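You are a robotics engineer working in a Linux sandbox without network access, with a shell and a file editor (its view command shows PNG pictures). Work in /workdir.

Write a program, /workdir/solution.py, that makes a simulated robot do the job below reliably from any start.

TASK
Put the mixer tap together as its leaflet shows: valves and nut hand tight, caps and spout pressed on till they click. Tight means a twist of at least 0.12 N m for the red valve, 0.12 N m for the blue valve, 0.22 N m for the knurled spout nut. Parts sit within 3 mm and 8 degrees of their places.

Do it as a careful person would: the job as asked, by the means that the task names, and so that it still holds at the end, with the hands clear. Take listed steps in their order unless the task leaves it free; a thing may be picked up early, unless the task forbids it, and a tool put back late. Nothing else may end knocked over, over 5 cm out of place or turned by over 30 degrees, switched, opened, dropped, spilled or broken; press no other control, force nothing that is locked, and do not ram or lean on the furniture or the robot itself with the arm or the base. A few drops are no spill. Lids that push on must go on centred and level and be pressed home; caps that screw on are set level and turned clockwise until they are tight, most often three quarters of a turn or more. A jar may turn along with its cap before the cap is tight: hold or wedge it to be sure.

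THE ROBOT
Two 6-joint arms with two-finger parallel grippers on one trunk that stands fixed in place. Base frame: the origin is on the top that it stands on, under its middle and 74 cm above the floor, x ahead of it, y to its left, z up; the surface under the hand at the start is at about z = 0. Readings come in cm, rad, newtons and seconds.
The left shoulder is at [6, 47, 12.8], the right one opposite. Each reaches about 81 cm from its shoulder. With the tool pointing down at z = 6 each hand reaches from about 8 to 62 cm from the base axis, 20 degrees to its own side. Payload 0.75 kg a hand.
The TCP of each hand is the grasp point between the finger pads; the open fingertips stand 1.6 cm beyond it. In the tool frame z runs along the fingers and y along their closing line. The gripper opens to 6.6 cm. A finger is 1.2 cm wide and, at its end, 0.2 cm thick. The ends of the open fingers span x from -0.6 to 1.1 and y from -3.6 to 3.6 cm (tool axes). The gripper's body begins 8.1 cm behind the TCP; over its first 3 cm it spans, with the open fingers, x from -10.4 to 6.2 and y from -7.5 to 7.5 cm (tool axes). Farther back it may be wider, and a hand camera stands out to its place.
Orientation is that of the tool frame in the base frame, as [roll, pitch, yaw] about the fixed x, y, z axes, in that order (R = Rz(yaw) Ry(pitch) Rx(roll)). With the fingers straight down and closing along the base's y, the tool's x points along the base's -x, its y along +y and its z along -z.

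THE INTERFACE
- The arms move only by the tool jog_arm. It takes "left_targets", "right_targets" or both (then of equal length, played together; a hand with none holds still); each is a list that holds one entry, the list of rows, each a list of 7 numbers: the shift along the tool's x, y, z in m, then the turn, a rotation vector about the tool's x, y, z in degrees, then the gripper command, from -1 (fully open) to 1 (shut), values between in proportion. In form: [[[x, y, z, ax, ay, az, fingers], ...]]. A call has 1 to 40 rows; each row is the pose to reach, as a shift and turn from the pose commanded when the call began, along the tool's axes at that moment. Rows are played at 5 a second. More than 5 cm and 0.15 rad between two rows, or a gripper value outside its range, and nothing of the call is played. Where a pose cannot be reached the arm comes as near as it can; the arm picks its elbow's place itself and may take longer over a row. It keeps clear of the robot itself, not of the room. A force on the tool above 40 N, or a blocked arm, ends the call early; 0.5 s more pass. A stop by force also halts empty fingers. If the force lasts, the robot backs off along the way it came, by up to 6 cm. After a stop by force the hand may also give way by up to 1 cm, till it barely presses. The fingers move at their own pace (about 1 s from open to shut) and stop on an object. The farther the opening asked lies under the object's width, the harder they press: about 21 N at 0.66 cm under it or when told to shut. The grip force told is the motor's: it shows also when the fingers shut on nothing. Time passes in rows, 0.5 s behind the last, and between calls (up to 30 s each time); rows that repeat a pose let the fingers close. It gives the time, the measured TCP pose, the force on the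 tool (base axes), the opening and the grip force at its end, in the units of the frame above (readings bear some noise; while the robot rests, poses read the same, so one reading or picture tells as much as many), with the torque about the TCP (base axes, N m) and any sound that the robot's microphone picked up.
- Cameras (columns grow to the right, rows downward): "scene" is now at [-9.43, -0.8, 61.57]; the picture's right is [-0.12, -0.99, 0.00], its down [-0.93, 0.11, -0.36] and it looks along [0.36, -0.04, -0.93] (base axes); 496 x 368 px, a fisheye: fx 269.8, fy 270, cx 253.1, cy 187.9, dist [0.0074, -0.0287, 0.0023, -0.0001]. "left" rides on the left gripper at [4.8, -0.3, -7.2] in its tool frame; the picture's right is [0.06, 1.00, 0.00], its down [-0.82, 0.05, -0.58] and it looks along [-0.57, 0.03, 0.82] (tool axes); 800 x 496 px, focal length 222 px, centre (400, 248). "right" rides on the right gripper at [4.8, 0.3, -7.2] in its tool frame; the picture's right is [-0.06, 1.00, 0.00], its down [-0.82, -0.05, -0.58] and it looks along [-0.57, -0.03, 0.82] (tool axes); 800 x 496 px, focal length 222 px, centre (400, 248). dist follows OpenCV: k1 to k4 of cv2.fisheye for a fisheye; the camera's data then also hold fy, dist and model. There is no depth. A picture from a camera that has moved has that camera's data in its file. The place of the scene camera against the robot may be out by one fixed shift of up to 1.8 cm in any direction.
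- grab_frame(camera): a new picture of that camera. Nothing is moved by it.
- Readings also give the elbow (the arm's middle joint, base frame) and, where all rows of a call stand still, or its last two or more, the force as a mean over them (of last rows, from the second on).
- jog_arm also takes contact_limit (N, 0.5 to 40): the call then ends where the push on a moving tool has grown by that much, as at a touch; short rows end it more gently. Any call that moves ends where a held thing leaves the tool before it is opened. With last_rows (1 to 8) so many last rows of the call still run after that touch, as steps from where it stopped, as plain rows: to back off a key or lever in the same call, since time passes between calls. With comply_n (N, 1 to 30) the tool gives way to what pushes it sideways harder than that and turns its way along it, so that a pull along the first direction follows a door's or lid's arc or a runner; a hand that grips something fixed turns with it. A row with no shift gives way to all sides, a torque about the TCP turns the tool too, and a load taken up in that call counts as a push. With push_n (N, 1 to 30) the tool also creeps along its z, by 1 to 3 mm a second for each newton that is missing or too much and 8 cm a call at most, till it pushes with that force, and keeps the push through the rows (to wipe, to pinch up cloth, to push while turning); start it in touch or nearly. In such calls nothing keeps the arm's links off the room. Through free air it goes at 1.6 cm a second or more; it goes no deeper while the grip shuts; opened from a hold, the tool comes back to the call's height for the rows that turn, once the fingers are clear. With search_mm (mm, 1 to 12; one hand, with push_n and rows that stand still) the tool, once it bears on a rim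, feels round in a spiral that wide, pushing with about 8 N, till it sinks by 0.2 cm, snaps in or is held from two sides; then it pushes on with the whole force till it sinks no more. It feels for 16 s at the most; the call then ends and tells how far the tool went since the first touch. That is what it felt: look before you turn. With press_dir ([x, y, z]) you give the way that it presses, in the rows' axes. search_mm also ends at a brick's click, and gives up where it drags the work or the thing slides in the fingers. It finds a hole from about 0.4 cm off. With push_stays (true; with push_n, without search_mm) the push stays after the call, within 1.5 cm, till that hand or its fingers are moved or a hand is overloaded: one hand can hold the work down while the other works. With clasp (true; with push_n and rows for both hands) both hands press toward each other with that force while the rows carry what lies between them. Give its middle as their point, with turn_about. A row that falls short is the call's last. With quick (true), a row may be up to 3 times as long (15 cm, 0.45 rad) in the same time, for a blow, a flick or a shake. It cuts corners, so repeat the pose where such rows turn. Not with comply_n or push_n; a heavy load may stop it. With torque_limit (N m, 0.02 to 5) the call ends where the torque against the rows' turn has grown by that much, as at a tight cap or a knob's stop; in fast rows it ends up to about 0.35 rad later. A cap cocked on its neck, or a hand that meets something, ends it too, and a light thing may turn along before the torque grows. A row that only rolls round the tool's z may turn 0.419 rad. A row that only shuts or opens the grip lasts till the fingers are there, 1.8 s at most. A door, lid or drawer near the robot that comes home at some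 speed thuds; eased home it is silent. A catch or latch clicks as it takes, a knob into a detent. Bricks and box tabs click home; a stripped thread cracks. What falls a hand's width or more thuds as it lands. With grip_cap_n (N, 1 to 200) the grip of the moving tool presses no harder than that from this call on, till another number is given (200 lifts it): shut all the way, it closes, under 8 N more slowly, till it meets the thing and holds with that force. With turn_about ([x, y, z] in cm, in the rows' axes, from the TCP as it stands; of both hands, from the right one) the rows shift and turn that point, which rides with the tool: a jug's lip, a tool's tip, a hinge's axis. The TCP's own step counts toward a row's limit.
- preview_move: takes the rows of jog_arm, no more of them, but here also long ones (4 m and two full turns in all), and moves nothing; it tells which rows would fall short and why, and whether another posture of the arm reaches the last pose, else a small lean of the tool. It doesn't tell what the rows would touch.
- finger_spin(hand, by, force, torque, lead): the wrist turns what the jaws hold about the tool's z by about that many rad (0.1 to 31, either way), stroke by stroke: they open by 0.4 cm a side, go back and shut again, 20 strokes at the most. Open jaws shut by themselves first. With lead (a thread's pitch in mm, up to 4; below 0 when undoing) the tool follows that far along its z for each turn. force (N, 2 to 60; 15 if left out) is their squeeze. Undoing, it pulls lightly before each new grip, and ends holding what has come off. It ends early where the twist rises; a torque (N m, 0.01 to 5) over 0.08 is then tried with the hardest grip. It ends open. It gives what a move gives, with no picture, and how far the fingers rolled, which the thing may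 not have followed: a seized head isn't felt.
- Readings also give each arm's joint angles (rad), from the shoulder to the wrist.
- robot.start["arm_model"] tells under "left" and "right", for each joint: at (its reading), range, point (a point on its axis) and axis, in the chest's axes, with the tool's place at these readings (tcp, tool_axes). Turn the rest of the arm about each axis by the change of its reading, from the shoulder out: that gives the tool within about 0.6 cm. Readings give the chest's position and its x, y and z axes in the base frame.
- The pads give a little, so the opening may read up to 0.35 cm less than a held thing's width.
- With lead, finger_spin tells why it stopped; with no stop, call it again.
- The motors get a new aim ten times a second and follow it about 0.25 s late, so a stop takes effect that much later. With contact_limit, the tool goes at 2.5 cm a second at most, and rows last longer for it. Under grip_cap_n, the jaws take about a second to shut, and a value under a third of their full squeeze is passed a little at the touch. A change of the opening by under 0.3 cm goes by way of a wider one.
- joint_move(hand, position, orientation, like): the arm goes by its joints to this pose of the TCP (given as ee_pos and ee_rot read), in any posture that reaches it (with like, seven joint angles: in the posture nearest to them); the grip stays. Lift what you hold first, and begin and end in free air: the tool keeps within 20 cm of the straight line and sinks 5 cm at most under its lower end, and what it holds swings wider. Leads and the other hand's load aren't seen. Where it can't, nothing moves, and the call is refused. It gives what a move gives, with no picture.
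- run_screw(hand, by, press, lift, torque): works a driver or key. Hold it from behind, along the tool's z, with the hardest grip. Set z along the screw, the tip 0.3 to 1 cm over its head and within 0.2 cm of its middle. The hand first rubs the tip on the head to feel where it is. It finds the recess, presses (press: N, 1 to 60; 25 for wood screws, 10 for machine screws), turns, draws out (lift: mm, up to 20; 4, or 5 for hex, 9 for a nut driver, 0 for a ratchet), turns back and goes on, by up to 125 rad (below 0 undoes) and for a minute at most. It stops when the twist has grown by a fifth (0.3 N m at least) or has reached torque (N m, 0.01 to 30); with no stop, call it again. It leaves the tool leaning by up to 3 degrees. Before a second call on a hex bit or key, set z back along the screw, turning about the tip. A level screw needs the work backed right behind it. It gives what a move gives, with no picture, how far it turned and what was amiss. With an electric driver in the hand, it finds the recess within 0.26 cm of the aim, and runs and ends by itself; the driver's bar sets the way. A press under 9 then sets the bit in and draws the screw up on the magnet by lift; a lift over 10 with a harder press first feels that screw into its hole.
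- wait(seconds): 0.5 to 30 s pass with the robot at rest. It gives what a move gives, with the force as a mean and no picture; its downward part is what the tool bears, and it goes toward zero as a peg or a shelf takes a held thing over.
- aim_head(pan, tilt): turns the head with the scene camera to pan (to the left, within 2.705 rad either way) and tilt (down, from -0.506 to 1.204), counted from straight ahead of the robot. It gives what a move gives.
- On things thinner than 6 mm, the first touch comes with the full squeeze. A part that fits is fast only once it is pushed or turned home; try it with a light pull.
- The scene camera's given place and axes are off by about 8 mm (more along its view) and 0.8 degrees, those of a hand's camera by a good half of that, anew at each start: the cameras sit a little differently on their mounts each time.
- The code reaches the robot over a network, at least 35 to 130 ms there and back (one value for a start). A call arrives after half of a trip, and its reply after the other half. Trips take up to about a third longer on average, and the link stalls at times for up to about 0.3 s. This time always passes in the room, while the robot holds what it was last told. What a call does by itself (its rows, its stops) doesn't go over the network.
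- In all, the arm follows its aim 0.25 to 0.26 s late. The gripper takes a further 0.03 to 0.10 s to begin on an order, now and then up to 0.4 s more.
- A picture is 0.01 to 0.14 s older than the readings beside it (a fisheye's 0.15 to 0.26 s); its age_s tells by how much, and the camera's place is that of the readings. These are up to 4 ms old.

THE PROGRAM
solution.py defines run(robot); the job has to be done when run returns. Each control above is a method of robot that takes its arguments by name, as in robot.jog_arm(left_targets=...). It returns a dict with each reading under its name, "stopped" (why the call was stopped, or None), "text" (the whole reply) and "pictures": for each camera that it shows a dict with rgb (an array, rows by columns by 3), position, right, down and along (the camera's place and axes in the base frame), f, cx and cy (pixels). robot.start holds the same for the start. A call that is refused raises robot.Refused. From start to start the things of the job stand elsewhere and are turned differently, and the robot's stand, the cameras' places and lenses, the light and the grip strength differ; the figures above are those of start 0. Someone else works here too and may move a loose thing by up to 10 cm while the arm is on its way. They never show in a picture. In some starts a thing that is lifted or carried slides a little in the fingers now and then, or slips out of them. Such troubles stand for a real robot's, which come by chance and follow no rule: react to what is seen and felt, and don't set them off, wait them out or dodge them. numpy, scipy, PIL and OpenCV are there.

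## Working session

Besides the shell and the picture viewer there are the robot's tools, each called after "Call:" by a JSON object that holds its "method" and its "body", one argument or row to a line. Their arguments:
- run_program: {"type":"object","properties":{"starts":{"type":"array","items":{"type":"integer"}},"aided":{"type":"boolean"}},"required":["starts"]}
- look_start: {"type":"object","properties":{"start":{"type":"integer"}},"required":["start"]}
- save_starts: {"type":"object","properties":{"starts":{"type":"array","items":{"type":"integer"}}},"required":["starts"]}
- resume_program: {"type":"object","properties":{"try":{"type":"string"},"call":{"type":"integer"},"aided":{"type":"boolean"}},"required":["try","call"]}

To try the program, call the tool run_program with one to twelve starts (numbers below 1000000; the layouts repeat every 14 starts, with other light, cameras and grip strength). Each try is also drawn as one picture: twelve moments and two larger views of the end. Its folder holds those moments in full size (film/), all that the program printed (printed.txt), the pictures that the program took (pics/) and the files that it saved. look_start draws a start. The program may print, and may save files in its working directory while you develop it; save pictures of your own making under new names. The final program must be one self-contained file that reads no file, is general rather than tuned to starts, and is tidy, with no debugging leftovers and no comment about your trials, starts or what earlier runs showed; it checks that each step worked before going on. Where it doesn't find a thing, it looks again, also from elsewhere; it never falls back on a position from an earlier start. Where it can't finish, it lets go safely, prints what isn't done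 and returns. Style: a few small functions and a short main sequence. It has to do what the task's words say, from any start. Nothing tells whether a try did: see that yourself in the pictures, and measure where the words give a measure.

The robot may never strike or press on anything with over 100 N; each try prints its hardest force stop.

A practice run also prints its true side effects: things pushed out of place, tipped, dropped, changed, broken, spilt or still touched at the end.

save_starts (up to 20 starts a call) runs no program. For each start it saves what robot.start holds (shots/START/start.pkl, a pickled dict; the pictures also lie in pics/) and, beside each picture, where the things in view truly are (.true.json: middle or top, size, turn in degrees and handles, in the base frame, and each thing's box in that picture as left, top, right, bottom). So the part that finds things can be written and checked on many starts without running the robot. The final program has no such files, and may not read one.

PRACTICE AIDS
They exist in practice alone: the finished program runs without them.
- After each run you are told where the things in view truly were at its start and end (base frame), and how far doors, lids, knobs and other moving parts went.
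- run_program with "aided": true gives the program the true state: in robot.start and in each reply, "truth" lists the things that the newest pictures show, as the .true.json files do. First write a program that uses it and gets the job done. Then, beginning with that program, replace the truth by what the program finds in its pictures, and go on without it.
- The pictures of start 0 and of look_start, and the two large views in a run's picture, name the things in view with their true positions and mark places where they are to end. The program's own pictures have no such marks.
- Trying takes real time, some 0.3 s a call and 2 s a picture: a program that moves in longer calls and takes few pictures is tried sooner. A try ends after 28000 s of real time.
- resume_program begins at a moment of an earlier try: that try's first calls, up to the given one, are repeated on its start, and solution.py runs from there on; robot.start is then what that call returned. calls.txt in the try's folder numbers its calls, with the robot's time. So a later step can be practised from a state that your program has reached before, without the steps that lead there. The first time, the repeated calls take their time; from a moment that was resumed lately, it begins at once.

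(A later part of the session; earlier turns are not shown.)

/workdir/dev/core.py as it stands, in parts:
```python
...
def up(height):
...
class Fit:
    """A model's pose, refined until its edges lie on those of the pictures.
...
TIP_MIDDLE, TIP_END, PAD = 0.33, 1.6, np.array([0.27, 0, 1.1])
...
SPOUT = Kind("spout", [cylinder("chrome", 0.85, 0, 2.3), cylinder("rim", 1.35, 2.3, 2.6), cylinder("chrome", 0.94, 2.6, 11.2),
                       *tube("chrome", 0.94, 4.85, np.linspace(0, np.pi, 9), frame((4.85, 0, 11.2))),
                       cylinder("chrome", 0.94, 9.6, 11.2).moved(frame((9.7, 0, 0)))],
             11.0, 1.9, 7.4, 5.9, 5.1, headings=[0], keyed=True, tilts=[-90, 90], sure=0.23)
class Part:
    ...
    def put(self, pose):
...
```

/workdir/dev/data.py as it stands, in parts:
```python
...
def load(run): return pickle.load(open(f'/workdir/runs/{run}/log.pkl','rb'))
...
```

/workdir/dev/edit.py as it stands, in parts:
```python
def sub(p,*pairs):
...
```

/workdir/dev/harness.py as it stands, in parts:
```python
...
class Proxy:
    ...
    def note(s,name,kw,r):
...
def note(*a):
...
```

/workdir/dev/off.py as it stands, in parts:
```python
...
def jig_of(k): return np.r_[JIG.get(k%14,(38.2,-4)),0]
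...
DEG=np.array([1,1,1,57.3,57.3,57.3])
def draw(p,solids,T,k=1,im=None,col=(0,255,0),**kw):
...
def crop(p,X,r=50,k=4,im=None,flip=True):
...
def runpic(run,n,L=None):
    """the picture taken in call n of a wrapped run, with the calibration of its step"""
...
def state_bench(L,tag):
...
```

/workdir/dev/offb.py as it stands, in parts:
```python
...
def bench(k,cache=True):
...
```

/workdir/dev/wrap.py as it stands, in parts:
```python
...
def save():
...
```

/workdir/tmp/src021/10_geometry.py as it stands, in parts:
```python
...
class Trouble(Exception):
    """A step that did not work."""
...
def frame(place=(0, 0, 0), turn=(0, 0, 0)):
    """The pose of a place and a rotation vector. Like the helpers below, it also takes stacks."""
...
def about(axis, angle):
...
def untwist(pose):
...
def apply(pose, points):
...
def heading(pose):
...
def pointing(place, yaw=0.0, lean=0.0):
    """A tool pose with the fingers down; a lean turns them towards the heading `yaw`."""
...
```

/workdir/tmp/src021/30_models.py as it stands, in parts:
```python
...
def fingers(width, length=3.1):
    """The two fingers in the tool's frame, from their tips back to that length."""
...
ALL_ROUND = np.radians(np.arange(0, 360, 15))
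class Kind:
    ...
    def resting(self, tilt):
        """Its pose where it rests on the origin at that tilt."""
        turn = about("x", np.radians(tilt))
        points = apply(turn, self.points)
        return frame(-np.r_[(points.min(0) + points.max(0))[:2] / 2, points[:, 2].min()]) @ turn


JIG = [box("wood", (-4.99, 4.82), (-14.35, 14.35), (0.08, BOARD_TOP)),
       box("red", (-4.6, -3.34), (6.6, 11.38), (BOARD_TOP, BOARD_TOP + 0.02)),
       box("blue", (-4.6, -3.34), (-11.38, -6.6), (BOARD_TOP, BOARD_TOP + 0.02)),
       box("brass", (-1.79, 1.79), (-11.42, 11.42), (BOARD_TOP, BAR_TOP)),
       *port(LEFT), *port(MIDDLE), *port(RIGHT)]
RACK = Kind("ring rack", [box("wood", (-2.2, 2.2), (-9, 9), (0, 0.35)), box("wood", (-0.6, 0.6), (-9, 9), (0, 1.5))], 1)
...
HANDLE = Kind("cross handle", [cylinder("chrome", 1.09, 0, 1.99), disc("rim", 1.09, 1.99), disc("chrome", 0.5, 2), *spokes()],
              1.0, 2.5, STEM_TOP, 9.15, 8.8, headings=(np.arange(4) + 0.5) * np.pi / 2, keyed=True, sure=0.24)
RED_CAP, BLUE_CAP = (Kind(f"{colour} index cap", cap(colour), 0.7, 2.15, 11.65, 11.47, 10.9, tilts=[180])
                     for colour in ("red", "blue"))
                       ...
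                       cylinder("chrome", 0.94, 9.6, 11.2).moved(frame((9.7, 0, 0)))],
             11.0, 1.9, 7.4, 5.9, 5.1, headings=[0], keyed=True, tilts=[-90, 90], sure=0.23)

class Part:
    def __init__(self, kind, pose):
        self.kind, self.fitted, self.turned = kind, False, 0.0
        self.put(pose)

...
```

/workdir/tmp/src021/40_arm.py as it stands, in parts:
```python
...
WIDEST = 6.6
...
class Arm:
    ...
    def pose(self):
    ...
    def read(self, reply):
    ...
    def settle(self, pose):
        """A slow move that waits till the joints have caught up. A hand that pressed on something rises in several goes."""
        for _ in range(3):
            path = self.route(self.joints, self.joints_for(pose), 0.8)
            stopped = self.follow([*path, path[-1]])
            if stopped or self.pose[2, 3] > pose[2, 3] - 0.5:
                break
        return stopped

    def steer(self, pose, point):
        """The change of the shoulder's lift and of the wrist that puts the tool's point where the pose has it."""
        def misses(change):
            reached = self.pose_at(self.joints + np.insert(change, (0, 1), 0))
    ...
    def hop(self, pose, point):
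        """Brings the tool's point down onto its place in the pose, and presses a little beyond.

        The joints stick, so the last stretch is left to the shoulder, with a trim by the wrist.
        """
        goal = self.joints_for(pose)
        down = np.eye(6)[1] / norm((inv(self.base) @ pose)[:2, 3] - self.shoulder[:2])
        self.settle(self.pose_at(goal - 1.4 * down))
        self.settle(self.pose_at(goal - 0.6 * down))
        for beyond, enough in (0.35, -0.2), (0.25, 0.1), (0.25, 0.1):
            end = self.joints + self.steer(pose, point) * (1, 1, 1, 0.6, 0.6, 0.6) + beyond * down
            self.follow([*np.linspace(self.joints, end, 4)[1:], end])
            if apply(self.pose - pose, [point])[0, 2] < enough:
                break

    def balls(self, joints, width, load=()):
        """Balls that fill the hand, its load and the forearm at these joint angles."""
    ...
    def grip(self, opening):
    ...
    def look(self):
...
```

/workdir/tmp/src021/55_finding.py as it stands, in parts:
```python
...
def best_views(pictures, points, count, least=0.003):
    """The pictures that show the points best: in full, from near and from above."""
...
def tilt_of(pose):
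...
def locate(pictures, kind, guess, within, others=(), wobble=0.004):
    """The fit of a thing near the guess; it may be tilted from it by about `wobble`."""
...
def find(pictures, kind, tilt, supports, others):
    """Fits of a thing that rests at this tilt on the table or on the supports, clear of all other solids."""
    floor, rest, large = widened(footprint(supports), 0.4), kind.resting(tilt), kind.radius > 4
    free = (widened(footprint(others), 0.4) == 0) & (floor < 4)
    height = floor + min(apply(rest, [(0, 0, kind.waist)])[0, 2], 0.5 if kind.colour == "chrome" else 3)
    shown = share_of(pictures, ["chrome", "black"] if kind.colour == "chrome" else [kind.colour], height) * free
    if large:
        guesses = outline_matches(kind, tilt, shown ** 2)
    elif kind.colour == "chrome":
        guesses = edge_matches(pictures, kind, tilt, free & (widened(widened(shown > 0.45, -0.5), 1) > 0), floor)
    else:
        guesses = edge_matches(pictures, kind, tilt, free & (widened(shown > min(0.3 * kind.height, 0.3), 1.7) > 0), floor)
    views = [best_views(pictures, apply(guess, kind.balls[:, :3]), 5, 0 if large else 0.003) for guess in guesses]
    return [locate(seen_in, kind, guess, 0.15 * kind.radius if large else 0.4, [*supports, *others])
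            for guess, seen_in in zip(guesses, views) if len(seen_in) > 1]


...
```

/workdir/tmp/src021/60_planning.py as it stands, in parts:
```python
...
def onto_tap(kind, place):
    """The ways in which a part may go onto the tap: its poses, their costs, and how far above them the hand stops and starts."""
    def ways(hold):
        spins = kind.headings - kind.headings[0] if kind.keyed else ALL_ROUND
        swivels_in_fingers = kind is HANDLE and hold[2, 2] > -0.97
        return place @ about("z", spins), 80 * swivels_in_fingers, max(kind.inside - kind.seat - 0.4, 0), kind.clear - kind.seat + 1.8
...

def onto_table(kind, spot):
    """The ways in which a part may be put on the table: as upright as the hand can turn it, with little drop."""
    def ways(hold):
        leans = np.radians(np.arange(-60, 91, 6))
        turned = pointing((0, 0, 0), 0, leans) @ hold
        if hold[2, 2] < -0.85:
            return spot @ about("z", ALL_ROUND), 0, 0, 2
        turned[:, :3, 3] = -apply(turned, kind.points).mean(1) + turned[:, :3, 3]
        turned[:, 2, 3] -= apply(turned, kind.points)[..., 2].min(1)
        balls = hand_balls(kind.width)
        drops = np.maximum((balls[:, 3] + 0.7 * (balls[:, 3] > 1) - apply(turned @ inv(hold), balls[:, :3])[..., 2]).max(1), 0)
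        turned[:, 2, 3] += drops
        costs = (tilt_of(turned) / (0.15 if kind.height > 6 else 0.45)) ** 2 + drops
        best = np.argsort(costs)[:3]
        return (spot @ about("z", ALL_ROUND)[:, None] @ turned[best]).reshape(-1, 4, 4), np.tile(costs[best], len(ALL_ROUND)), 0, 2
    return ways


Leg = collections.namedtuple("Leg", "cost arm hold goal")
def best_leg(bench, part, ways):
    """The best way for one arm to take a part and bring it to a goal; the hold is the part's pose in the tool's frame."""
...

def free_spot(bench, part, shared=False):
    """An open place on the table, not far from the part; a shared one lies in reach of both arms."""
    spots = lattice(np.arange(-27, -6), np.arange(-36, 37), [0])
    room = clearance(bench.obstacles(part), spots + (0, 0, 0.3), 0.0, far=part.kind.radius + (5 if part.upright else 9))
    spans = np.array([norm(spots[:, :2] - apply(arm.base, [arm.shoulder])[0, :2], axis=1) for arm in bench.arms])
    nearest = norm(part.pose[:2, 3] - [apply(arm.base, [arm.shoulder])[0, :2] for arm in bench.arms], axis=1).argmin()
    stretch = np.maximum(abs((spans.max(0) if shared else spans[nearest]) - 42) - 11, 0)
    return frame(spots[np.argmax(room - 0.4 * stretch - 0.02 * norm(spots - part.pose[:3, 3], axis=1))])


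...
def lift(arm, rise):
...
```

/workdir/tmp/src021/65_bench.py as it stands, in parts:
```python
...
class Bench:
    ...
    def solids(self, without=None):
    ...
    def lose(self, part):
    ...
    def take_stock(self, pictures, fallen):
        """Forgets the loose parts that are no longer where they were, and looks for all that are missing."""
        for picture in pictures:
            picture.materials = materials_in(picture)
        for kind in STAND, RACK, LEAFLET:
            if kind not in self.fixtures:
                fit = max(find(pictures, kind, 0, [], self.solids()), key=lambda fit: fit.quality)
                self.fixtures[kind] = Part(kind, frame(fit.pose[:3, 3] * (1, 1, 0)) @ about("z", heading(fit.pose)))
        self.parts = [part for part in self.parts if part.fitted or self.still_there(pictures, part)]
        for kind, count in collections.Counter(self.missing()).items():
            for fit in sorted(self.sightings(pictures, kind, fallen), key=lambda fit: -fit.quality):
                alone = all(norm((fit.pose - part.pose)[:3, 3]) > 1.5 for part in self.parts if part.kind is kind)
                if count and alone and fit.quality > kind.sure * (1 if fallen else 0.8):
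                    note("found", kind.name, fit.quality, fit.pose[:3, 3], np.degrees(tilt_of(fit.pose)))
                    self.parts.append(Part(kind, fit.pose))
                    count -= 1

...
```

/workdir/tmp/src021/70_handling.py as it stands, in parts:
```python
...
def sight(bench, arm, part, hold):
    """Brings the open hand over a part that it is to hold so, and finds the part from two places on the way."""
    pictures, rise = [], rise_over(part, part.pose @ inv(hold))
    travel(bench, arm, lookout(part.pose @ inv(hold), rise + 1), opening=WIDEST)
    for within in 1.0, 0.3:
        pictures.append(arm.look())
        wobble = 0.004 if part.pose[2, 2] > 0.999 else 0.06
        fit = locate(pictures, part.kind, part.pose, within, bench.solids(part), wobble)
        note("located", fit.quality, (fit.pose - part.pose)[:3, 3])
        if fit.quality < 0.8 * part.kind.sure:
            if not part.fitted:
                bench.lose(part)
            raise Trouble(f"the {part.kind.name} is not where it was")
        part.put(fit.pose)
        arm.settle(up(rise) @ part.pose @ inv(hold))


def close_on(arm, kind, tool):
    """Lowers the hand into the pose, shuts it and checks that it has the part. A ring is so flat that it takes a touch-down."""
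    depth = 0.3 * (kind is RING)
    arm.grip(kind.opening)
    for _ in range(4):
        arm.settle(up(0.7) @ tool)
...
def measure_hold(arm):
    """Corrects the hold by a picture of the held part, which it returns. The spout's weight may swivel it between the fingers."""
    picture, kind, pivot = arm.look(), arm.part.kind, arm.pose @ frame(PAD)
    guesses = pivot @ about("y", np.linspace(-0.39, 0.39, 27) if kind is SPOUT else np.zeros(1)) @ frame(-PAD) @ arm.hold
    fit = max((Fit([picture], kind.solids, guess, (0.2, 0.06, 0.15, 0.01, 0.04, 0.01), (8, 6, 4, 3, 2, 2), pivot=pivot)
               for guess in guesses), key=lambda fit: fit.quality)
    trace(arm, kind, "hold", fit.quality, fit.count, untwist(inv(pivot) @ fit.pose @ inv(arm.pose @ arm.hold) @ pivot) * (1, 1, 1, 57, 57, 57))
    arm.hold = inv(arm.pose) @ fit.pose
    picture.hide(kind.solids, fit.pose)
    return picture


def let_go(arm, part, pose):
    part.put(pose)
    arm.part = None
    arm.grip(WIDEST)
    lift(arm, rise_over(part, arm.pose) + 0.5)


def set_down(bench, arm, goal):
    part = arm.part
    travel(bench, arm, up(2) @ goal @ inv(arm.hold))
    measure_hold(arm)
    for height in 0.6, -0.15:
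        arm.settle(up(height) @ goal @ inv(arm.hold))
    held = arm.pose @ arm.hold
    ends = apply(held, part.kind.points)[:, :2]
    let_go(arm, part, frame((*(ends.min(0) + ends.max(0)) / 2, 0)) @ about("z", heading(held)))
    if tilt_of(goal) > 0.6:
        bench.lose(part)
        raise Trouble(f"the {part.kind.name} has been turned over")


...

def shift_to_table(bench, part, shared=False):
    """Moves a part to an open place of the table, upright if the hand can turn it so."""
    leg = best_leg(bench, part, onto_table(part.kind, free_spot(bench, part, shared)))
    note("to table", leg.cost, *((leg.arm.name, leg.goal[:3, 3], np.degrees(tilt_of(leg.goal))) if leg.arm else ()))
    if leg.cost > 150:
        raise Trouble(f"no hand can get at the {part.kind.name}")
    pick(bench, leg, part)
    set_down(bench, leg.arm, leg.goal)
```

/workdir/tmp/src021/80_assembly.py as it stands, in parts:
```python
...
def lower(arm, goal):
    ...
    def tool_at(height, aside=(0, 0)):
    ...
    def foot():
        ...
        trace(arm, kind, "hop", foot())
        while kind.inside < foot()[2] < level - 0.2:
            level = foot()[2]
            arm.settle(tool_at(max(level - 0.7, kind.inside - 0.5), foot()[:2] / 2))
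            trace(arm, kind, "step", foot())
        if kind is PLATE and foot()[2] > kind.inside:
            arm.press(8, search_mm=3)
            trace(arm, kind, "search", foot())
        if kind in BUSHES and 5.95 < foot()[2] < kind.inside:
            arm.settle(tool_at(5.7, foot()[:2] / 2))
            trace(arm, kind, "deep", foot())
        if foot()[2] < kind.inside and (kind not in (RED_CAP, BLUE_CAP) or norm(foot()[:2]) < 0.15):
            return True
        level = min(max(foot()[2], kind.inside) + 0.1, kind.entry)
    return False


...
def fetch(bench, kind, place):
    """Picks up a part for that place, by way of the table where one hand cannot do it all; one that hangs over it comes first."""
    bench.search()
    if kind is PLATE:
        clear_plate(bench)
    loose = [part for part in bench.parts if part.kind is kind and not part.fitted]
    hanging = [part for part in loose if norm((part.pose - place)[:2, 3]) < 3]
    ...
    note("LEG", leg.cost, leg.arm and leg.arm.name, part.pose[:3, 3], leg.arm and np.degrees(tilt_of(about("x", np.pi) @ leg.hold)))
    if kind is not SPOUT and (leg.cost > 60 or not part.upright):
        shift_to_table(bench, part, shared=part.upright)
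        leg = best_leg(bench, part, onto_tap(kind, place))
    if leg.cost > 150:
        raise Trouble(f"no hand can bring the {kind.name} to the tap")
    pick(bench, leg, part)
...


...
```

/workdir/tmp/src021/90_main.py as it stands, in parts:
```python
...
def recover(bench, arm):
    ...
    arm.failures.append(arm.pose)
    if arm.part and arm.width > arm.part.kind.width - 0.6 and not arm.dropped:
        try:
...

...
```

```bash
cd /workdir/dev; export OMP_NUM_THREADS=1 OPENBLAS_NUM_THREADS=1; cat > offsp.py <<'E'
from offs import *
run=sys.argv[1]; L=load(run); J=jig_of(int(run.split('start')[1])); ims=[]
for n in map(int,sys.argv[2:]):
    p=runpic(run,n,L); pivot=p.tool@frame(PAD); yaw=np.arctan2(-p.tool[1,0],-p.tool[0,0]); lean=tilt_of(about('x',np.pi)@p.tool)
    prior=frame(pivot[:3,3]-(0,0,11+.35*lean-.1))@about('z',yaw)
    t=[t for t in p.truth if 'swan' in t['name']][0]; print(n,'lean',np.degrees(lean),t['centre']-J,t['tilt'],t['foot_top_z'])
    F=[Fit([p],SPOUT.solids,pivot@about('y',a)@inv(pivot)@prior,(.2,.06,.15,.01,.04,.01),(8,6,4,3,2,2),pivot=pivot) for a in np.linspace(-.15,.15,11)]
    for f in F: print('   %.3f'%f.quality,f.count,'swivel %.1f'%np.degrees(untwist(inv(prior)@f.pose)[4]),'foot',f.pose[:3,3].round(2),'top %.2f'%apply(f.pose,SPOUT.points)[:,2].max())
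    f=max(F,key=lambda f:f.quality); X=apply(f.pose,[(0,0,3)])[0]
    ims.append(np.vstack([crop(p,X,36,6),crop(p,X,36,6,draw(p,SPOUT.solids,f.pose,6))]))
save(np.hstack(ims),'a') if False else cv2.imwrite('/workdir/tmp/a.png',np.hstack(ims)[:,:,::-1])
E
python offsp.py 021_start43 869 898 932
```

```text
869 lean 10.013813860025458 [-7.3  0.1 17.7] 2 [9.0, 26.4]
   0.401 140 swivel -5.3 foot [-3.82  0.15  9.15] top 26.52
   0.408 140 swivel -4.6 foot [-3.69  0.11  9.17] top 26.49
   0.429 143 swivel -2.6 foot [-3.15  0.18  9.21] top 26.41
   0.448 144 swivel -1.7 foot [-2.93  0.14  9.25] top 26.37
   0.469 145 swivel -1.1 foot [-2.81  0.19  9.17] top 26.25
   0.499 142 swivel 0.7 foot [-2.37  0.14  9.29] top 26.22
   0.492 143 swivel 0.9 foot [-2.34  0.14  9.3 ] top 26.22
   0.447 149 swivel 3.2 foot [-1.77  0.18  9.4 ] top 26.09
   0.423 152 swivel 5.2 foot [-1.64  0.16  9.3 ] top 25.78
   0.413 153 swivel 6.8 foot [-1.33  0.19  9.42] top 25.72
   0.408 152 swivel 7.4 foot [-1.13  0.18  9.4 ] top 25.62
898 lean 12.356434558236094 [-7.2 -0.1 17.2] 4 [8.2, 26.1]
   0.420 141 swivel -4.1 foot [-3.64 -0.09  8.69] top 25.98
   0.435 141 swivel -2.9 foot [-3.37 -0.11  8.75] top 25.96
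   0.446 139 swivel -2.3 foot [-3.2  -0.14  8.76] top 25.93
   0.434 144 swivel -1.0 foot [-2.93 -0.09  8.84] top 25.91
   0.448 144 swivel 1.4 foot [-2.34 -0.08  8.97] top 25.84
   0.492 144 swivel 1.4 foot [-2.29 -0.1   8.87] top 25.74
   0.540 143 swivel 3.2 foot [-1.9  -0.22  9.01] top 25.70
   0.540 144 swivel 3.4 foot [-1.87 -0.22  9.03] top 25.69
   0.526 149 swivel 3.8 foot [-1.83 -0.23  9.02] top 25.66
   0.405 153 swivel 7.4 foot [-1.24 -0.14  8.99] top 25.20
   0.402 155 swivel 9.4 foot [-0.89 -0.08  9.15] top 25.12
932 lean 12.446430318658706 [-7.3  0.1 17.3] 5 [8.2, 26.3]
   0.346 133 swivel -6.8 foot [-3.95  0.13  9.06] top 26.50
   0.437 139 swivel -3.0 foot [-3.48  0.16  8.87] top 26.09
   0.458 143 swivel -1.9 foot [-3.29  0.18  8.92] top 26.06
   0.463 146 swivel -0.9 foot [-3.08  0.17  8.96] top 26.03
   0.456 147 swivel -0.3 foot [-2.92  0.15  9.  ] top 26.01
   0.545 141 swivel 2.0 foot [-2.25  0.25  9.  ] top 25.81
   0.577 147 swivel 3.9 foot [-1.83  0.12  9.14] top 25.77
   0.574 148 swivel 4.0 foot [-1.82  0.12  9.16] top 25.76
   0.567 147 swivel 4.2 foot [-1.8   0.12  9.17] top 25.76
   0.565 147 swivel 4.5 foot [-1.77  0.12  9.2 ] top 25.75
   0.446 151 swivel 8.4 foot [-1.15  0.1   9.15] top 25.25
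```

View /workdir/tmp/a.png

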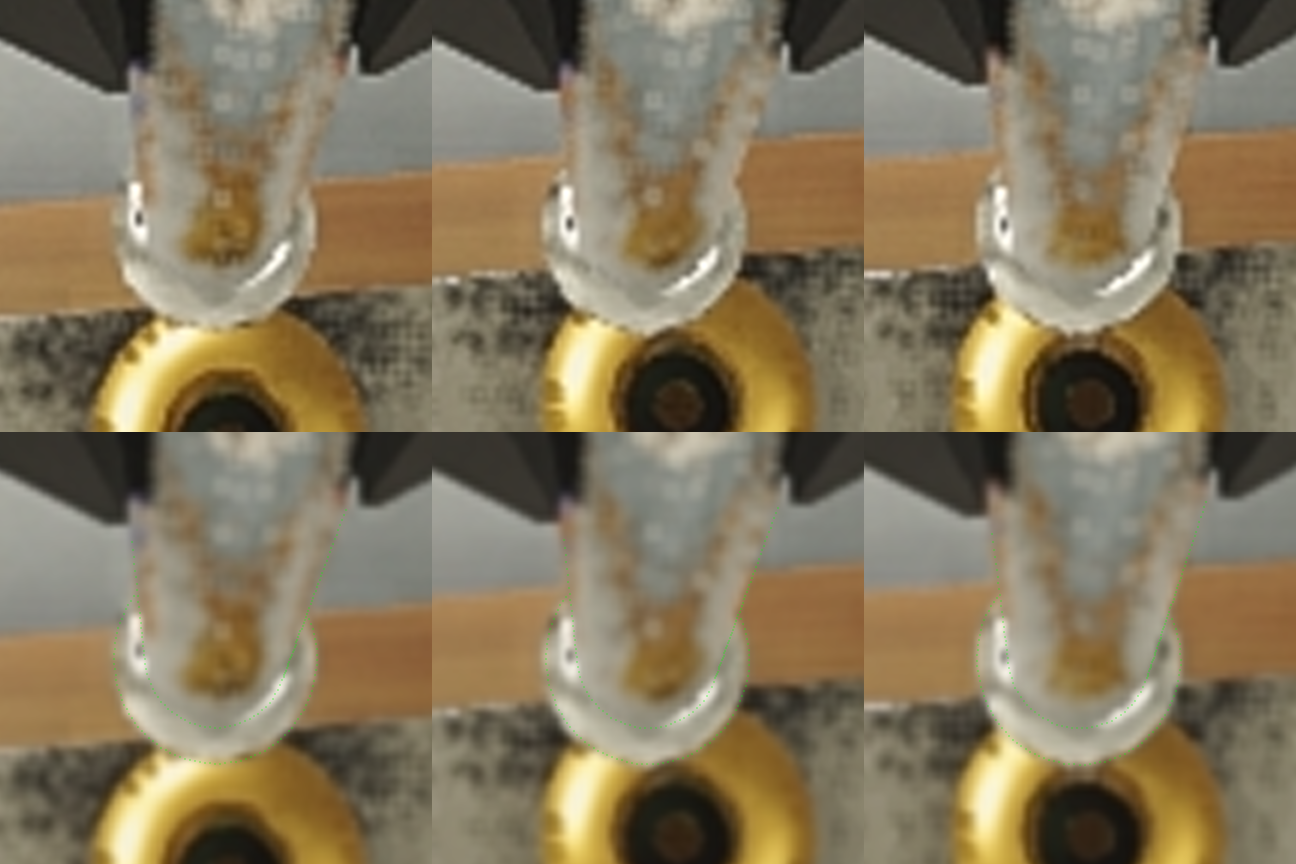

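```bash
cd /workdir/dev; export OMP_NUM_THREADS=1 OPENBLAS_NUM_THREADS=1; python calls.py 021_start43 861 875; python calls.py 021_start43 896 900;python calls.py 021_start43 933 941; python - <<'E'
from off import *
L=load('021_start43'); a=state_bench(L,'spout+0').arms[1]; print(a.offsets*57.3, C.untwist(C.inv(a.first_base)@a.base)*DEG)
for c in L['calls']:
    if c['n'] in (863,864,868,870,872,897,899,936): 
        a.read(c['r']); print(c['n'],a.joints.round(3),'lean',np.degrees(C.tilt_of(C.about('x',np.pi)@a.pose)).round(1),a.pose[:3,2].round(3),a.pose[:3,3].round(2)); 
print([c['r'].get('text') for c in L['calls'] if c['n']==868][0])
E
```

```text
861 right 1 {} pos [  5.41 -22.75  20.83] q [0.43 0.37 1.14 0.14 1.82 0.41] F [-7.7 -3.7 -3.2] w 3.69 
862 right 11 {} pos [  5.3  -22.66  13.65] q [0.43 0.39 1.35 0.14 1.6  0.4 ] F [1.6 0.2 1.9] w 3.69 
863 right 2 {} pos [  5.44 -22.78  13.06] q [0.43 0.4  1.36 0.13 1.59 0.4 ] F [1.4 0.8 2. ] w 3.69 
864 right 1 {} pos [  5.42 -22.79  12.97] q [0.43 0.4  1.36 0.13 1.58 0.41] F [2.3 2.1 8.1] w 1.82 
865 right 6 {} pos [  5.57 -22.83  15.57] q [0.43 0.4  1.28 0.13 1.68 0.42] F [-0.2  0.5 -4.8] w 1.82 
866 right 2 {} pos [  5.34 -22.95  16.15] q [0.43 0.38 1.29 0.13 1.68 0.41] F [ 8.5  3.1 -1.4] w 1.82 
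867 right 23 {} pos [  1.69 -10.28  27.89] q [ 0.77  0.54  0.61 -0.    2.03 -1.11] F [-7.3 -7.3 -6.9] w 1.82 
868 right 17 {} pos [-3.07 -0.9  21.23] q [ 1.    0.55  0.82 -0.09  1.72 -2.17] F [ 7.4 11.5  4.5] w 1.82 
869 grab_frame {'camera': 'right'}
870 right 5 {} pos [-0.7  -1.09 21.08] q [ 0.97  0.54  0.85 -0.12  1.64 -2.19] F [5.9 9.4 2.9] w 1.82 
871 right 3 {} pos [-0.57 -0.9  20.82] q [ 0.97  0.56  0.83 -0.11  1.65 -2.19] F [-6.4 -8.5 -5.8] w 1.82 
872 right 4 {} pos [-0.47 -0.68 19.33] q [ 0.97  0.59  0.83 -0.11  1.64 -2.2 ] F [-5.3 -6.8 -4.2] w 1.82 
873 right 2 {} pos [-0.54 -0.78 19.14] q [ 0.97  0.56  0.87 -0.12  1.61 -2.19] F [6.4 7.2 6.8] w 1.82 
874 right 3 {} pos [-0.63 -0.83 19.68] q [ 0.97  0.56  0.85 -0.12  1.63 -2.19] F [ 0.4  0.6 -4.7] w 1.82 
875 right 3 {} pos [-0.62 -1.03 20.78] q [ 0.97  0.55  0.85 -0.12  1.63 -2.19] F [ 2.6  6.2 -0.4] w 1.82 
896 right 4 {} pos [-0.78 -0.77 21.12] q [ 0.98  0.58  0.78 -0.12  1.69 -2.2 ] F [-6.4 -9.8 -5.1] w 1.82 
897 right 7 {} pos [-3.12 -1.15 20.84] q [ 1.01  0.52  0.89 -0.13  1.67 -2.16] F [ 7.3 10.   0.9] w 1.82 
898 grab_frame {'camera': 'right'}
899 right 5 {} pos [-0.67 -1.09 21.54] q [ 0.97  0.54  0.84 -0.11  1.63 -2.2 ] F [-7.4 -8.5 -5.1] w 1.82 
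900 right 3 {} pos [-0.57 -0.87 20.36] q [ 0.97  0.57  0.83 -0.12  1.65 -2.2 ] F [-5.7 -8.8 -5.7] w 1.82 
933 right 5 {} pos [-0.77 -1.21 21.52] q [ 0.95  0.56  0.79 -0.07  1.69 -2.22] F [-6.9 -9.6 -6.9] w 1.82 
934 right 3 {} pos [-0.49 -0.85 20.24] q [ 0.95  0.61  0.76 -0.08  1.71 -2.2 ] F [ -7.4 -10.3  -6.7] w 1.82 
935 right 4 {} pos [-0.53 -0.7  19.66] q [ 0.95  0.62  0.76 -0.07  1.71 -2.21] F [1.8 1.8 2.3] w 1.82 
936 right 4 {} pos [-0.55 -0.71 19.04] q [ 0.96  0.63  0.75 -0.07  1.71 -2.21] F [-6.4 -8.6 -4.7] w 1.82 
937 right 2 {} pos [-0.57 -0.73 17.68] q [ 0.95  0.61  0.83 -0.07  1.65 -2.2 ] F [ 7.7 11.   2.3] w 1.82 
938 right 2 {} pos [-0.64 -0.9  18.34] q [ 0.95  0.59  0.85 -0.07  1.64 -2.21] F [ 8.6 11.8  1.4] w 1.82 
939 right 2 {} pos [-0.63 -0.84 17.62] q [ 0.96  0.59  0.88 -0.08  1.62 -2.2 ] F [2.9 3.4 2.1] w 1.82 
940 right 8 {'push_n': 5} pos [-0.44 -0.99 17.03] q [ 0.95  0.58  0.91 -0.09  1.58 -2.19] F [4.2 2.2 4.8] w 1.82 
941 right 1 {} pos [-0.66 -0.94 17.21] q [ 0.96  0.58  0.9  -0.08  1.59 -2.19] F [-6.1 -9.1 -3.7] w 6.59 
[ 0.91  0.45  0.4  -3.62 -3.38  1.47] [-1.18 -0.73  0.49  0.08  0.02  0.56]
863 [0.43 0.4  1.36 0.14 1.59 0.4 ] lean 10.2 [-0.18 -0.   -0.98] [  5.58 -22.54  12.63]
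864 [0.43 0.4  1.36 0.14 1.58 0.41] lean 10.1 [-0.17 -0.   -0.98] [  5.55 -22.56  12.54]
868 [ 1.    0.55  0.82 -0.09  1.72 -2.17] lean 10.0 [ 0.17 -0.   -0.98] [-3.01  0.19 21.31]
870 [ 0.97  0.54  0.85 -0.12  1.64 -2.19] lean 14.0 [ 0.24  0.03 -0.97] [-0.65 -0.01 21.26]
872 [ 0.97  0.59  0.82 -0.11  1.65 -2.2 ] lean 12.2 [ 0.21  0.01 -0.98] [-0.42  0.39 19.46]
897 [ 1.01  0.52  0.89 -0.13  1.68 -2.16] lean 12.4 [ 0.21 -0.01 -0.98] [-3.07 -0.04 20.98]
899 [ 0.97  0.54  0.84 -0.11  1.64 -2.2 ] lean 14.0 [ 0.24  0.04 -0.97] [-0.61 -0.02 21.72]
936 [ 0.95  0.63  0.76 -0.07  1.71 -2.22] lean 9.1 [ 0.16 -0.01 -0.99] [-0.49  0.34 19.08]
time: 1355.1
left_ee_pos: [24.19, 38.3, 28.08]
left_ee_rot: [-3.136, -0.026, 2.681]
left_contact_force: [0.1, 0.4, 0.2]
left_wrist_torque: [0.02, 0.0, -0.02]
left_width: 6.58
left_grasp_force: 0.0
left_joint angles: [0.442, -0.485, 0.0, 1.857, 0.005, 1.796, -0.017]
left_elbow: [-1.85, 50.78, 42.22]
right_ee_pos: [35.13, -4.9, 21.23]
right_ee_rot: [3.133, -0.098, 0.016]
right_contact_force: [7.4, 11.5, 4.5]
right_wrist_torque: [-0.13, -0.01, 0.0]
right_width: 1.82
right_grasp_force: 29.1
right_joint angles: [0.998, 0.553, 0.0, 0.82, -0.087, 1.721, -2.173]
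right_elbow: [17.5, -29.29, 35.18]
right joints allow a turn about the tool's z of: [5.061, -0.873]
chest position: [0.0, 0.0, 12.81]
chest axes: [[1.0, 0.0, 0.0], [0.0, 1.0, 0.0], [0.0, 0.0, 1.0]]
head pan, tilt: [0.002, 1.0]
stops so far: 3, the hardest at 42 N
```

```bash
cd /workdir/dev; export OMP_NUM_THREADS=1 OPENBLAS_NUM_THREADS=1; cat > t1.py <<'E'
from offs import *
run='021_start43'; L=load(run); b=state_bench(L,'spout+0'); a=b.arms[1]; part=[p for p in b.parts if p.kind is SPOUT][0]; R={c['n']:c['r'] for c in L['calls']}
P=[]
for n,w in (857,1.0),(859,.3):
    P.append(runpic(run,n,L)); f=locate(P,SPOUT,part.pose,w,b.solids(part)); part.put(f.pose); print(f.quality,untwist(f.pose)*DEG)
a.read(R[864]); hold=inv(a.pose)@part.pose; print(untwist(inv(pointing((0,0,0),0,np.radians(-10))).T.T@np.eye(4))*0, hold[:3,3])
p=runpic(run,869,L); pivot=p.tool@frame(PAD); print('prior',untwist(about('z',np.pi)@p.tool@hold)*DEG)
for an in np.linspace(-.39,.39,27)[9:18]:
    g=pivot@about('y',an)@frame(-PAD)@hold; f=Fit([p],SPOUT.solids,g,(.2,.06,.15,.01,.04,.01),(8,6,4,3,2,2),pivot=pivot)
    print('%.3f'%f.quality,f.count,untwist(inv(pivot)@f.pose@inv(p.tool@hold)@pivot)*DEG,f.pose[:3,3])
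E
python t1.py
```

```text
0.43607685851252687 [  5.07 -22.47   0.47   0.08   0.06   1.02]
0.42374519862488036 [  5.06 -22.47   0.39   0.08   0.05   0.49]
[0. 0. 0. 0. 0. 0.] [-1.64  0.1  12.05]
prior [ 2.53 -0.07  9.16  0.23 -0.    0.26]
0.438 139 [-0.11 -0.06  0.13 -0.49 -4.35  0.03] [-3.46  0.04  9.04]
0.481 139 [ 0.02 -0.06  0.2  -0.38 -3.41  0.02] [-3.14  0.07  8.98]
0.481 141 [-0.02 -0.07  0.12 -0.29 -2.14  0.04] [-2.95  0.09  9.05]
0.487 140 [-0.   -0.07  0.11 -0.31 -2.2   0.08] [-2.94  0.09  9.05]
0.501 145 [ 0.08 -0.07 -0.09 -0.25  0.32  0.09] [-2.41  0.1   9.26]
0.441 148 [-0.16 -0.06  0.02 -0.23  1.82  0.1 ] [-2.34  0.09  9.12]
0.416 149 [-0.05 -0.06 -0.03 -0.31  4.3   0.01] [-1.75  0.07  9.21]
0.419 150 [-0.06 -0.06 -0.03 -0.27  5.27 -0.1 ] [-1.57  0.08  9.22]
0.406 150 [-0.01 -0.07  0.02 -0.18  6.3  -0.05] [-1.32  0.1   9.21]
```

```bash
cd /workdir; grep -B6 -A6 'does not get down' runs/021_start48/notes.txt | cut -c1-140; grep -B7 -A7 'fingers missed' runs/021_start52/notes.txt | cut -c1-140;  grep -B10 -A3 'cap did not' runs/021_start46/notes.txt | cut -c1-140; grep -B8 -A3 'cap did not' runs/021_start52/notes.txt | cut -c1-140
```

```text
87 178s plate+0: located 0.53 [0.04 0.01 0.01]
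89 180s plate+0: located 0.50 [0.00 -0.01 0.02]
93 183s plate+0: down [0.21 -0.24 0.90] [1.10 -2.20 2.70]
95 185s plate+0: down [0.20 -0.21 0.84] [0.90 -2.80 2.20]
97 186s plate+0: down [0.19 -0.18 0.77] [0.80 -0.80 2.10]
99 188s plate+0: down [0.18 -0.16 0.72] [0.70 -0.60 2.20]
99 188s plate+0: TROUBLE the hand does not get down to the cover plate
101 191s plate+0: LEG 2.88 right [-23.35 0.09 0.01] 0.18
106 206s plate+0: located 0.51 [-0.01 0.18 0.33]
108 207s plate+0: located 0.50 [-0.01 -0.00 -0.01]
112 212s plate+0: down [0.03 0.14 0.35] [0.50 1.50 2.40]
114 214s plate+0: down [0.08 -0.05 0.13] [2.70 3.30 3.00]
115 215s plate+0: width 5.19
222 363s limiter+0: bore 0.45 0.05
222 363s ring+9: STEP seal ring 9.00
222 363s ring+9: LEG 10.13 left [8.37 18.14 1.43] 10.00
226 376s ring+9: located 0.65 [-0.11 0.12 -0.07]
228 378s ring+9: located 0.56 [-0.01 0.03 0.01]
232 383s ring+9: down [0.08 -0.08 0.14] [3.90 -4.70 12.70]
233 388s ring+9: width 4.24
233 388s ring+9: TROUBLE the fingers missed the seal ring
236 393s ring+9: LEG 13.42 left [8.45 30.55 1.41] 10.00
239 401s ring+9: located 0.58 [-0.03 -0.04 -0.08]
241 402s ring+9: located 0.54 [0.01 -0.02 0.03]
245 407s ring+9: down [-0.01 -0.03 0.22] [1.30 -0.80 13.30]
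246 408s ring+9: width 3.21
246 408s ring+9: grip 3.21 [0.03 0.00 0.00]
251 420s ring+9: hold 0.62 125 [-0.01 0.02 0.17 0.01 0.67 -0.03] | true [-1.80 1.70 8.00] tilt 1 yaw 39.00
653 1045s cap+9: located 0.65 [-0.03 0.03 -0.05]
657 1050s cap+9: down [-0.17 0.12 0.05] [2.60 0.50 2.60]
658 1052s cap+9: width 2.05
658 1052s cap+9: grip 2.05 [-0.27 0.00 -0.05]
664 1071s cap+9: hold 0.74 29 [-0.01 -0.00 0.00 0.02 -0.09 0.01] | true [-1.90 -1.20 13.10] tilt 1 yaw -136.00
664 1071s cap+9: tap 0.48 314 [0.11 0.06 0.21]
667 1075s cap+9: hop [-0.09 0.09 11.41] | true [0.00 0.10 11.50] tilt 1 yaw -135.00
668 1077s cap+9: press  | true [0.10 0.10 10.70] tilt 17 yaw -132.00
669 1080s cap+9: press  | true [0.10 0.10 10.70] tilt 13 yaw -131.00
670 1082s cap+9: press  | true [0.10 0.10 10.70] tilt 11 yaw -131.00
672 1085s cap+9: TROUBLE the red index cap did not go in
675 1092s cap+9: hold 0.73 30 [-0.05 0.00 -0.10 -0.00 0.70 -0.00] | true [-12.10 -3.80 1.80] tilt 12 yaw 108.00
681 1101s cap+9: LEG 3.35 right [-11.98 -12.90 0.00] 20.00
683 1103s cap+9: located 0.72 [-0.02 -0.01 0.07]
718 1196s cap+9: width 2.00
718 1196s cap+9: grip 2.00 [0.03 0.00 -0.09]
721 1202s cap+9: hold 0.70 32 [-0.04 -0.00 0.11 0.00 -0.14 -0.00] | true [1.10 1.90 13.60] tilt 0 yaw 80.00
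721 1202s cap+9: tap 0.47 404 [0.04 0.07 0.17]
725 1207s cap+9: hop [-0.01 0.15 11.42] | true [0.00 0.20 11.50] tilt 0 yaw 80.00
726 1209s cap+9: press  | true [0.10 0.20 11.20] tilt 7 yaw 80.00
727 1211s cap+9: press  | true [0.10 0.10 11.00] tilt 8 yaw 80.00
728 1214s cap+9: press  | true [0.10 0.10 10.70] tilt 8 yaw 80.00
730 1216s cap+9: TROUBLE the red index cap did not go in
732 1220s cap+9: hold 0.79 33 [0.05 -0.01 -0.02 0.01 0.08 -0.00] | true [-11.90 0.00 1.80] tilt 7 yaw 65.00
738 1230s cap+9: LEG 0.72 right [-12.14 -9.12 0.00] 0.00
740 1231s cap+9: located 0.72 [-0.05 -0.05 0.14]
```

```bash
cd /workdir/dev; export OMP_NUM_THREADS=1 OPENBLAS_NUM_THREADS=1; python - <<'E'
from edit import sub
sub('src/30_models.py',
('''2.15, 11.65, 11.47, 10.9, tilts=[180])''','''2.15, 11.65, 11.47, 10.9, tilts=[90, 180])'''),
('''        self.kind, self.fitted, self.turned = kind, False, 0.0
''','''        self.kind, self.fitted, self.strayed, self.turned = kind, False, strayed, 0.0
'''),
('''    def __init__(self, kind, pose):
        self.kind, self.fitted''','''    """A thing on the bench. One that has strayed from where it was first may rest either way up."""

    def __init__(self, kind, pose, strayed=False):
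        self.kind, self.fitted'''),
('''        return frame(-np.r_[(points.min(0) + points.max(0))[:2] / 2, points[:, 2].min()]) @ turn
''','''        return frame(-np.r_[(points.min(0) + points.max(0))[:2] / 2, points[:, 2].min()]) @ turn

    def reversed(self, pose):
        """Its pose in the same room, end for end."""
        half_turn = about("z" if abs(pose[2, 2]) < 0.7 else "x", np.pi)
        middle = frame(apply(pose, [(0, 0, self.height / 2)])[0])
        return middle @ half_turn @ inv(middle) @ pose
'''))
sub('src/40_arm.py',
('''            if apply(self.pose - pose, [point])[0, 2] < enough:''','''            if apply(self.pose - pose, [point])[0, 2] < enough or self.force[2] > 18:'''))
sub('src/55_finding.py',
('''    views = [best_views(pictures, apply(guess, kind.balls[:, :3]), 5, 0 if large''','''    if 0 < tilt < 180 and not large:
        guesses += [kind.reversed(guess) for guess in guesses]
    views = [best_views(pictures, apply(guess, kind.balls[:, :3]), 5, 0 if large'''))
sub('src/60_planning.py',
('hold[2, 2] > -0.97','hold[2, 2] > -0.995'),
('''def onto_table(kind, spot):
    """The ways in which a part may be put on the table: as upright as the hand can turn it, with little drop."""
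    def ways(hold):
        leans = np.radians(np.arange(-60, 91, 6))
        turned = pointing((0, 0, 0), 0, leans) @ hold
        if hold[2, 2] < -0.85:
            return spot @ about("z", ALL_ROUND), 0, 0, 2
''','''def onto_table(kind, spot, tilt=0):
    """The ways in which a part may be put on the table with little drop: about upright, or lying at a tilt along the spot's x."""
    def ways(hold):
        if hold[2, 2] < -0.85 and not tilt:
            return spot @ about("z", ALL_ROUND), 0, 0, 2
        turned = pointing((0, 0, 0), 0, np.radians(np.arange(-60, 91, 4))) @ hold
        turned = about("z", -np.arctan2(turned[:, 1, 2], turned[:, 0, 2])) @ turned
'''),
('''        costs = (tilt_of(turned) / (0.15 if kind.height > 6 else 0.45)) ** 2 + drops
        best = np.argsort(costs)[:3]
        return (spot @ about("z", ALL_ROUND)[:, None] @ turned[best]).reshape(-1, 4, 4), np.tile(costs[best], len(ALL_ROUND)), 0, 2
''','''        costs = ((tilt_of(turned) - tilt) / (0.15 if tilt or kind.height > 6 else 0.3)) ** 2 + 2 * drops
        best, spins = np.argsort(costs)[:4], ALL_ROUND[:1] if tilt else ALL_ROUND
        return (spot @ about("z", spins)[:, None] @ turned[best]).reshape(-1, 4, 4), np.tile(costs[best], len(spins)), 0, 2
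'''),
('''def free_spot(''','''def onto_side(bench, part, spot, then):
    """The leg that lays a part on its side so that the next one goes best in those ways, with the cost of both."""
    pose, legs = part.pose, []
    for yaw in ALL_ROUND[::2]:
        leg = best_leg(bench, part, onto_table(part.kind, spot @ about("z", yaw), np.radians(part.kind.tilts[0])))
        if leg.arm:
            part.put(leg.goal)
        legs.append(leg._replace(cost=leg.cost + best_leg(bench, part, then).cost))
        part.put(pose)
    return min(legs, key=lambda leg: leg.cost)


def free_spot('''))
sub('src/30_models.py',('tilts=[-90, 90]','tilts=[90, -90]'))
sub('src/65_bench.py',('self.parts.append(Part(kind, fit.pose))','self.parts.append(Part(kind, fit.pose, strayed=fallen))'))
sub('src/70_handling.py',
('''        part.put(fit.pose)
        arm.settle(up(rise) @ part.pose @ inv(hold))
''','''        part.put(fit.pose)
        arm.settle(up(rise) @ part.pose @ inv(hold))
    if part.strayed and 180 in part.kind.tilts:
        other = locate(pictures, part.kind, part.kind.reversed(part.pose), 0.3, bench.solids(part), wobble)
        note("reversed", fit.quality, other.quality)
        if other.quality > 1.1 * fit.quality:
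            part.put(other.pose)
            raise Trouble(f"the {part.kind.name} rests the other way round")
'''),
('''    """Corrects the hold by a picture of the held part, which it returns. The spout's weight may swivel it between the fingers."""
    picture, kind, pivot = arm.look(), arm.part.kind, arm.pose @ frame(PAD)
    guesses = pivot @ about("y", np.linspace(-0.39, 0.39, 27) if kind is SPOUT else np.zeros(1)) @ frame(-PAD) @ arm.hold
    fit = max((Fit([picture], kind.solids, guess, (0.2, 0.06, 0.15, 0.01, 0.04, 0.01), (8, 6, 4, 3, 2, 2), pivot=pivot)
               for guess in guesses), key=lambda fit: fit.quality)
''','''    """Corrects the hold by a picture of the held part, which it returns. It may have slid down, and the spout swivelled."""
    picture, kind, held, pivot = arm.look(), arm.part.kind, arm.pose @ arm.hold, arm.pose @ frame(PAD)
    guesses = [up(-slide) @ held for slide in (0, 0.5, 1.0, 1.5)]
    if kind is SPOUT:
        guesses.extend(pivot @ about("y", np.linspace(-0.39, 0.39, 27)) @ inv(pivot) @ held)
    fit = max((Fit([picture], kind.solids, guess, (0.2, 0.06, 0.15, 0.01, 0.04, 0.01), (8, 6, 4, 3, 2, 2), pivot=pivot)
               for guess in guesses), key=lambda fit: fit.quality - 0.1 * np.sqrt(norm((fit.pose - held)[:3, 3])))
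'''),
('''    arm.grip(WIDEST)
    lift(''','''    arm.grip(WIDEST if part.kind is HANDLE else part.kind.opening)
    lift('''),
('''    ends = apply(held, part.kind.points)[:, :2]
    let_go(arm, part, frame((*(ends.min(0) + ends.max(0)) / 2, 0)) @ about("z", heading(held)))
    if tilt_of(goal) > 0.6:
        bench.lose(part)
        raise Trouble(f"the {part.kind.name} has been turned over")
''','''    points = apply(held, part.kind.points)
    standing = frame((*(points.min(0) + points.max(0))[:2] / 2, 0)) @ about("z", heading(held))
    let_go(arm, part, standing if tilt_of(goal) < 0.8 else up(-points[:, 2].min()) @ held)
'''),
('''def shift_to_table(bench, part, shared=False):
    """Moves a part to an open place of the table, upright if the hand can turn it so."""
    leg = best_leg(bench, part, onto_table(part.kind, free_spot(bench, part, shared)))
''','''def shift_to_table(bench, part, shared=False, then=None):
    """Moves a part to an open place of the table: upright, or on its side, where a second move, by `then` if given, does better."""
    spot = free_spot(bench, part, shared)
    leg = Leg(np.inf, None, None, None) if then else best_leg(bench, part, onto_table(part.kind, spot))
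    if leg.cost > 4 and part.kind.tilts and not part.upright:
        leg = min(leg, onto_side(bench, part, spot, then or onto_table(part.kind, spot)), key=lambda leg: leg.cost)
'''))
sub('src/80_assembly.py',
('''5.95 < foot()[2] < kind.inside:
            arm.settle(tool_at(5.7,''','''6.0 < foot()[2] < kind.inside:
            arm.settle(tool_at(5.8,'''),
('''        if foot()[2] < kind.inside and (kind not in (RED_CAP, BLUE_CAP) or norm(foot()[:2]) < 0.15):''',
 '''        if "snap" in arm.sounds or foot()[2] < kind.inside and (kind not in (RED_CAP, BLUE_CAP) or norm(foot()[:2]) < 0.15):'''),
('''    if kind is not SPOUT and (leg.cost > 60 or not part.upright):
        shift_to_table(bench, part, shared=part.upright)
        leg = best_leg(bench, part, onto_tap(kind, place))
    if leg.cost > 150:
''','''    for _ in range(3):
        if kind is SPOUT and part.pose[2, 2] < 0.7 and leg.cost > 20:
            shift_to_table(bench, part, then=onto_tap(kind, place))
        elif kind is not SPOUT and (leg.cost > 60 or not part.upright):
            shift_to_table(bench, part, shared=part.upright)
        leg = best_leg(bench, part, onto_tap(kind, place))
        if part.upright or kind is SPOUT:
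            break
    if leg.cost > 150:
'''))
sub('src/90_main.py',('arm.width > arm.part.kind.width - 0.6 and not arm.dropped','arm.width > 0.3 and not arm.dropped'))
E
cd ..; ./build.sh; cat dev/harness.py
```

```text
1632 dev/core.py
"""dev only: logging proxy round the robot"""
import pickle, time, traceback, os, re, copy
import numpy as np, cv2
import core as C
cv2.setNumThreads(1)
np.set_printoptions(precision=2,suppress=True,linewidth=200)
JIG_AT={0:(33.2,-4),6:(33.2,-4),2:(33.2,-9),7:(33.2,-9),9:(33.2,-9),10:(38.2,-14)}
START=int((re.findall(r'start(\d+)',os.getcwd()) or [0])[0]); JIGAT=np.r_[JIG_AT.get(START%14,(38.2,-4)),0]
CALLS=[]; PICS=[]; TRUTH={}; S=dict(n=0,t=0,tag='')
class Proxy:
    def __init__(s,robot): s._r=robot; s.start=robot.start; s.Refused=robot.Refused; s.note('start',{},robot.start)
    def note(s,name,kw,r):
        S['t']=r.get('time',S['t']); S['last']=r
        for t in r.get('truth',[]): TRUTH[t['name'],tuple(t['centre'])]=t
        for c,p in r.get('pictures',{}).items(): p['file']=os.getcwd()+f"/pics/{S['n']:03d}_{c}.png"; p['truth']=r.get('truth')
        CALLS.append(dict(n=S['n'],name=name,kw=kw,tag=S['tag'],r={k:v for k,v in r.items() if k!='pictures'}))
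    def __getattr__(s,name):
        def call(**kw):
            try: r=getattr(s._r,name)(**kw)
            except s.Refused as e: print('REFUSED',name,e); raise
            S['n']+=1; s.note(name,kw,r); return r
        return call
_init=C.Picture.__init__
def init(s,data):
    _init(s,data); s.file=data.get('file'); s.tag=S['tag']; s.truth=data.get('truth'); s.data={k:v for k,v in data.items() if k!='rgb'}
C.Picture.__init__=init
_look=C.Arm.look
def look(s,*a,**k):
    p=_look(s,*a,**k); PICS.append(dict(data=p.data,tag=p.tag,hand=s.name,joints=p.joints,width=p.width,pose=p.pose,tool=s.pose,n=S['n'])); return p
C.Arm.look=look
def strip(a): return {k:v for k,v in vars(a).items() if k not in('robot','part')}
def dump(**extra): pickle.dump(dict(calls=CALLS,pics=PICS,truth=TRUTH,**extra),open('log.pkl','wb'))
NOTES=[]
def note(*a):
    f=lambda x:'%.2f'%x if isinstance(x,(float,np.floating)) else '['+' '.join('%.2f'%v for v in x)+']' if isinstance(x,np.ndarray) else str(x)
    NOTES.append(f"{S['n']} {S['t']:.0f}s {S['tag']}: "+' '.join(map(f,a))); open('notes.txt','a').write(NOTES[-1]+'\n')
C.note=note
```

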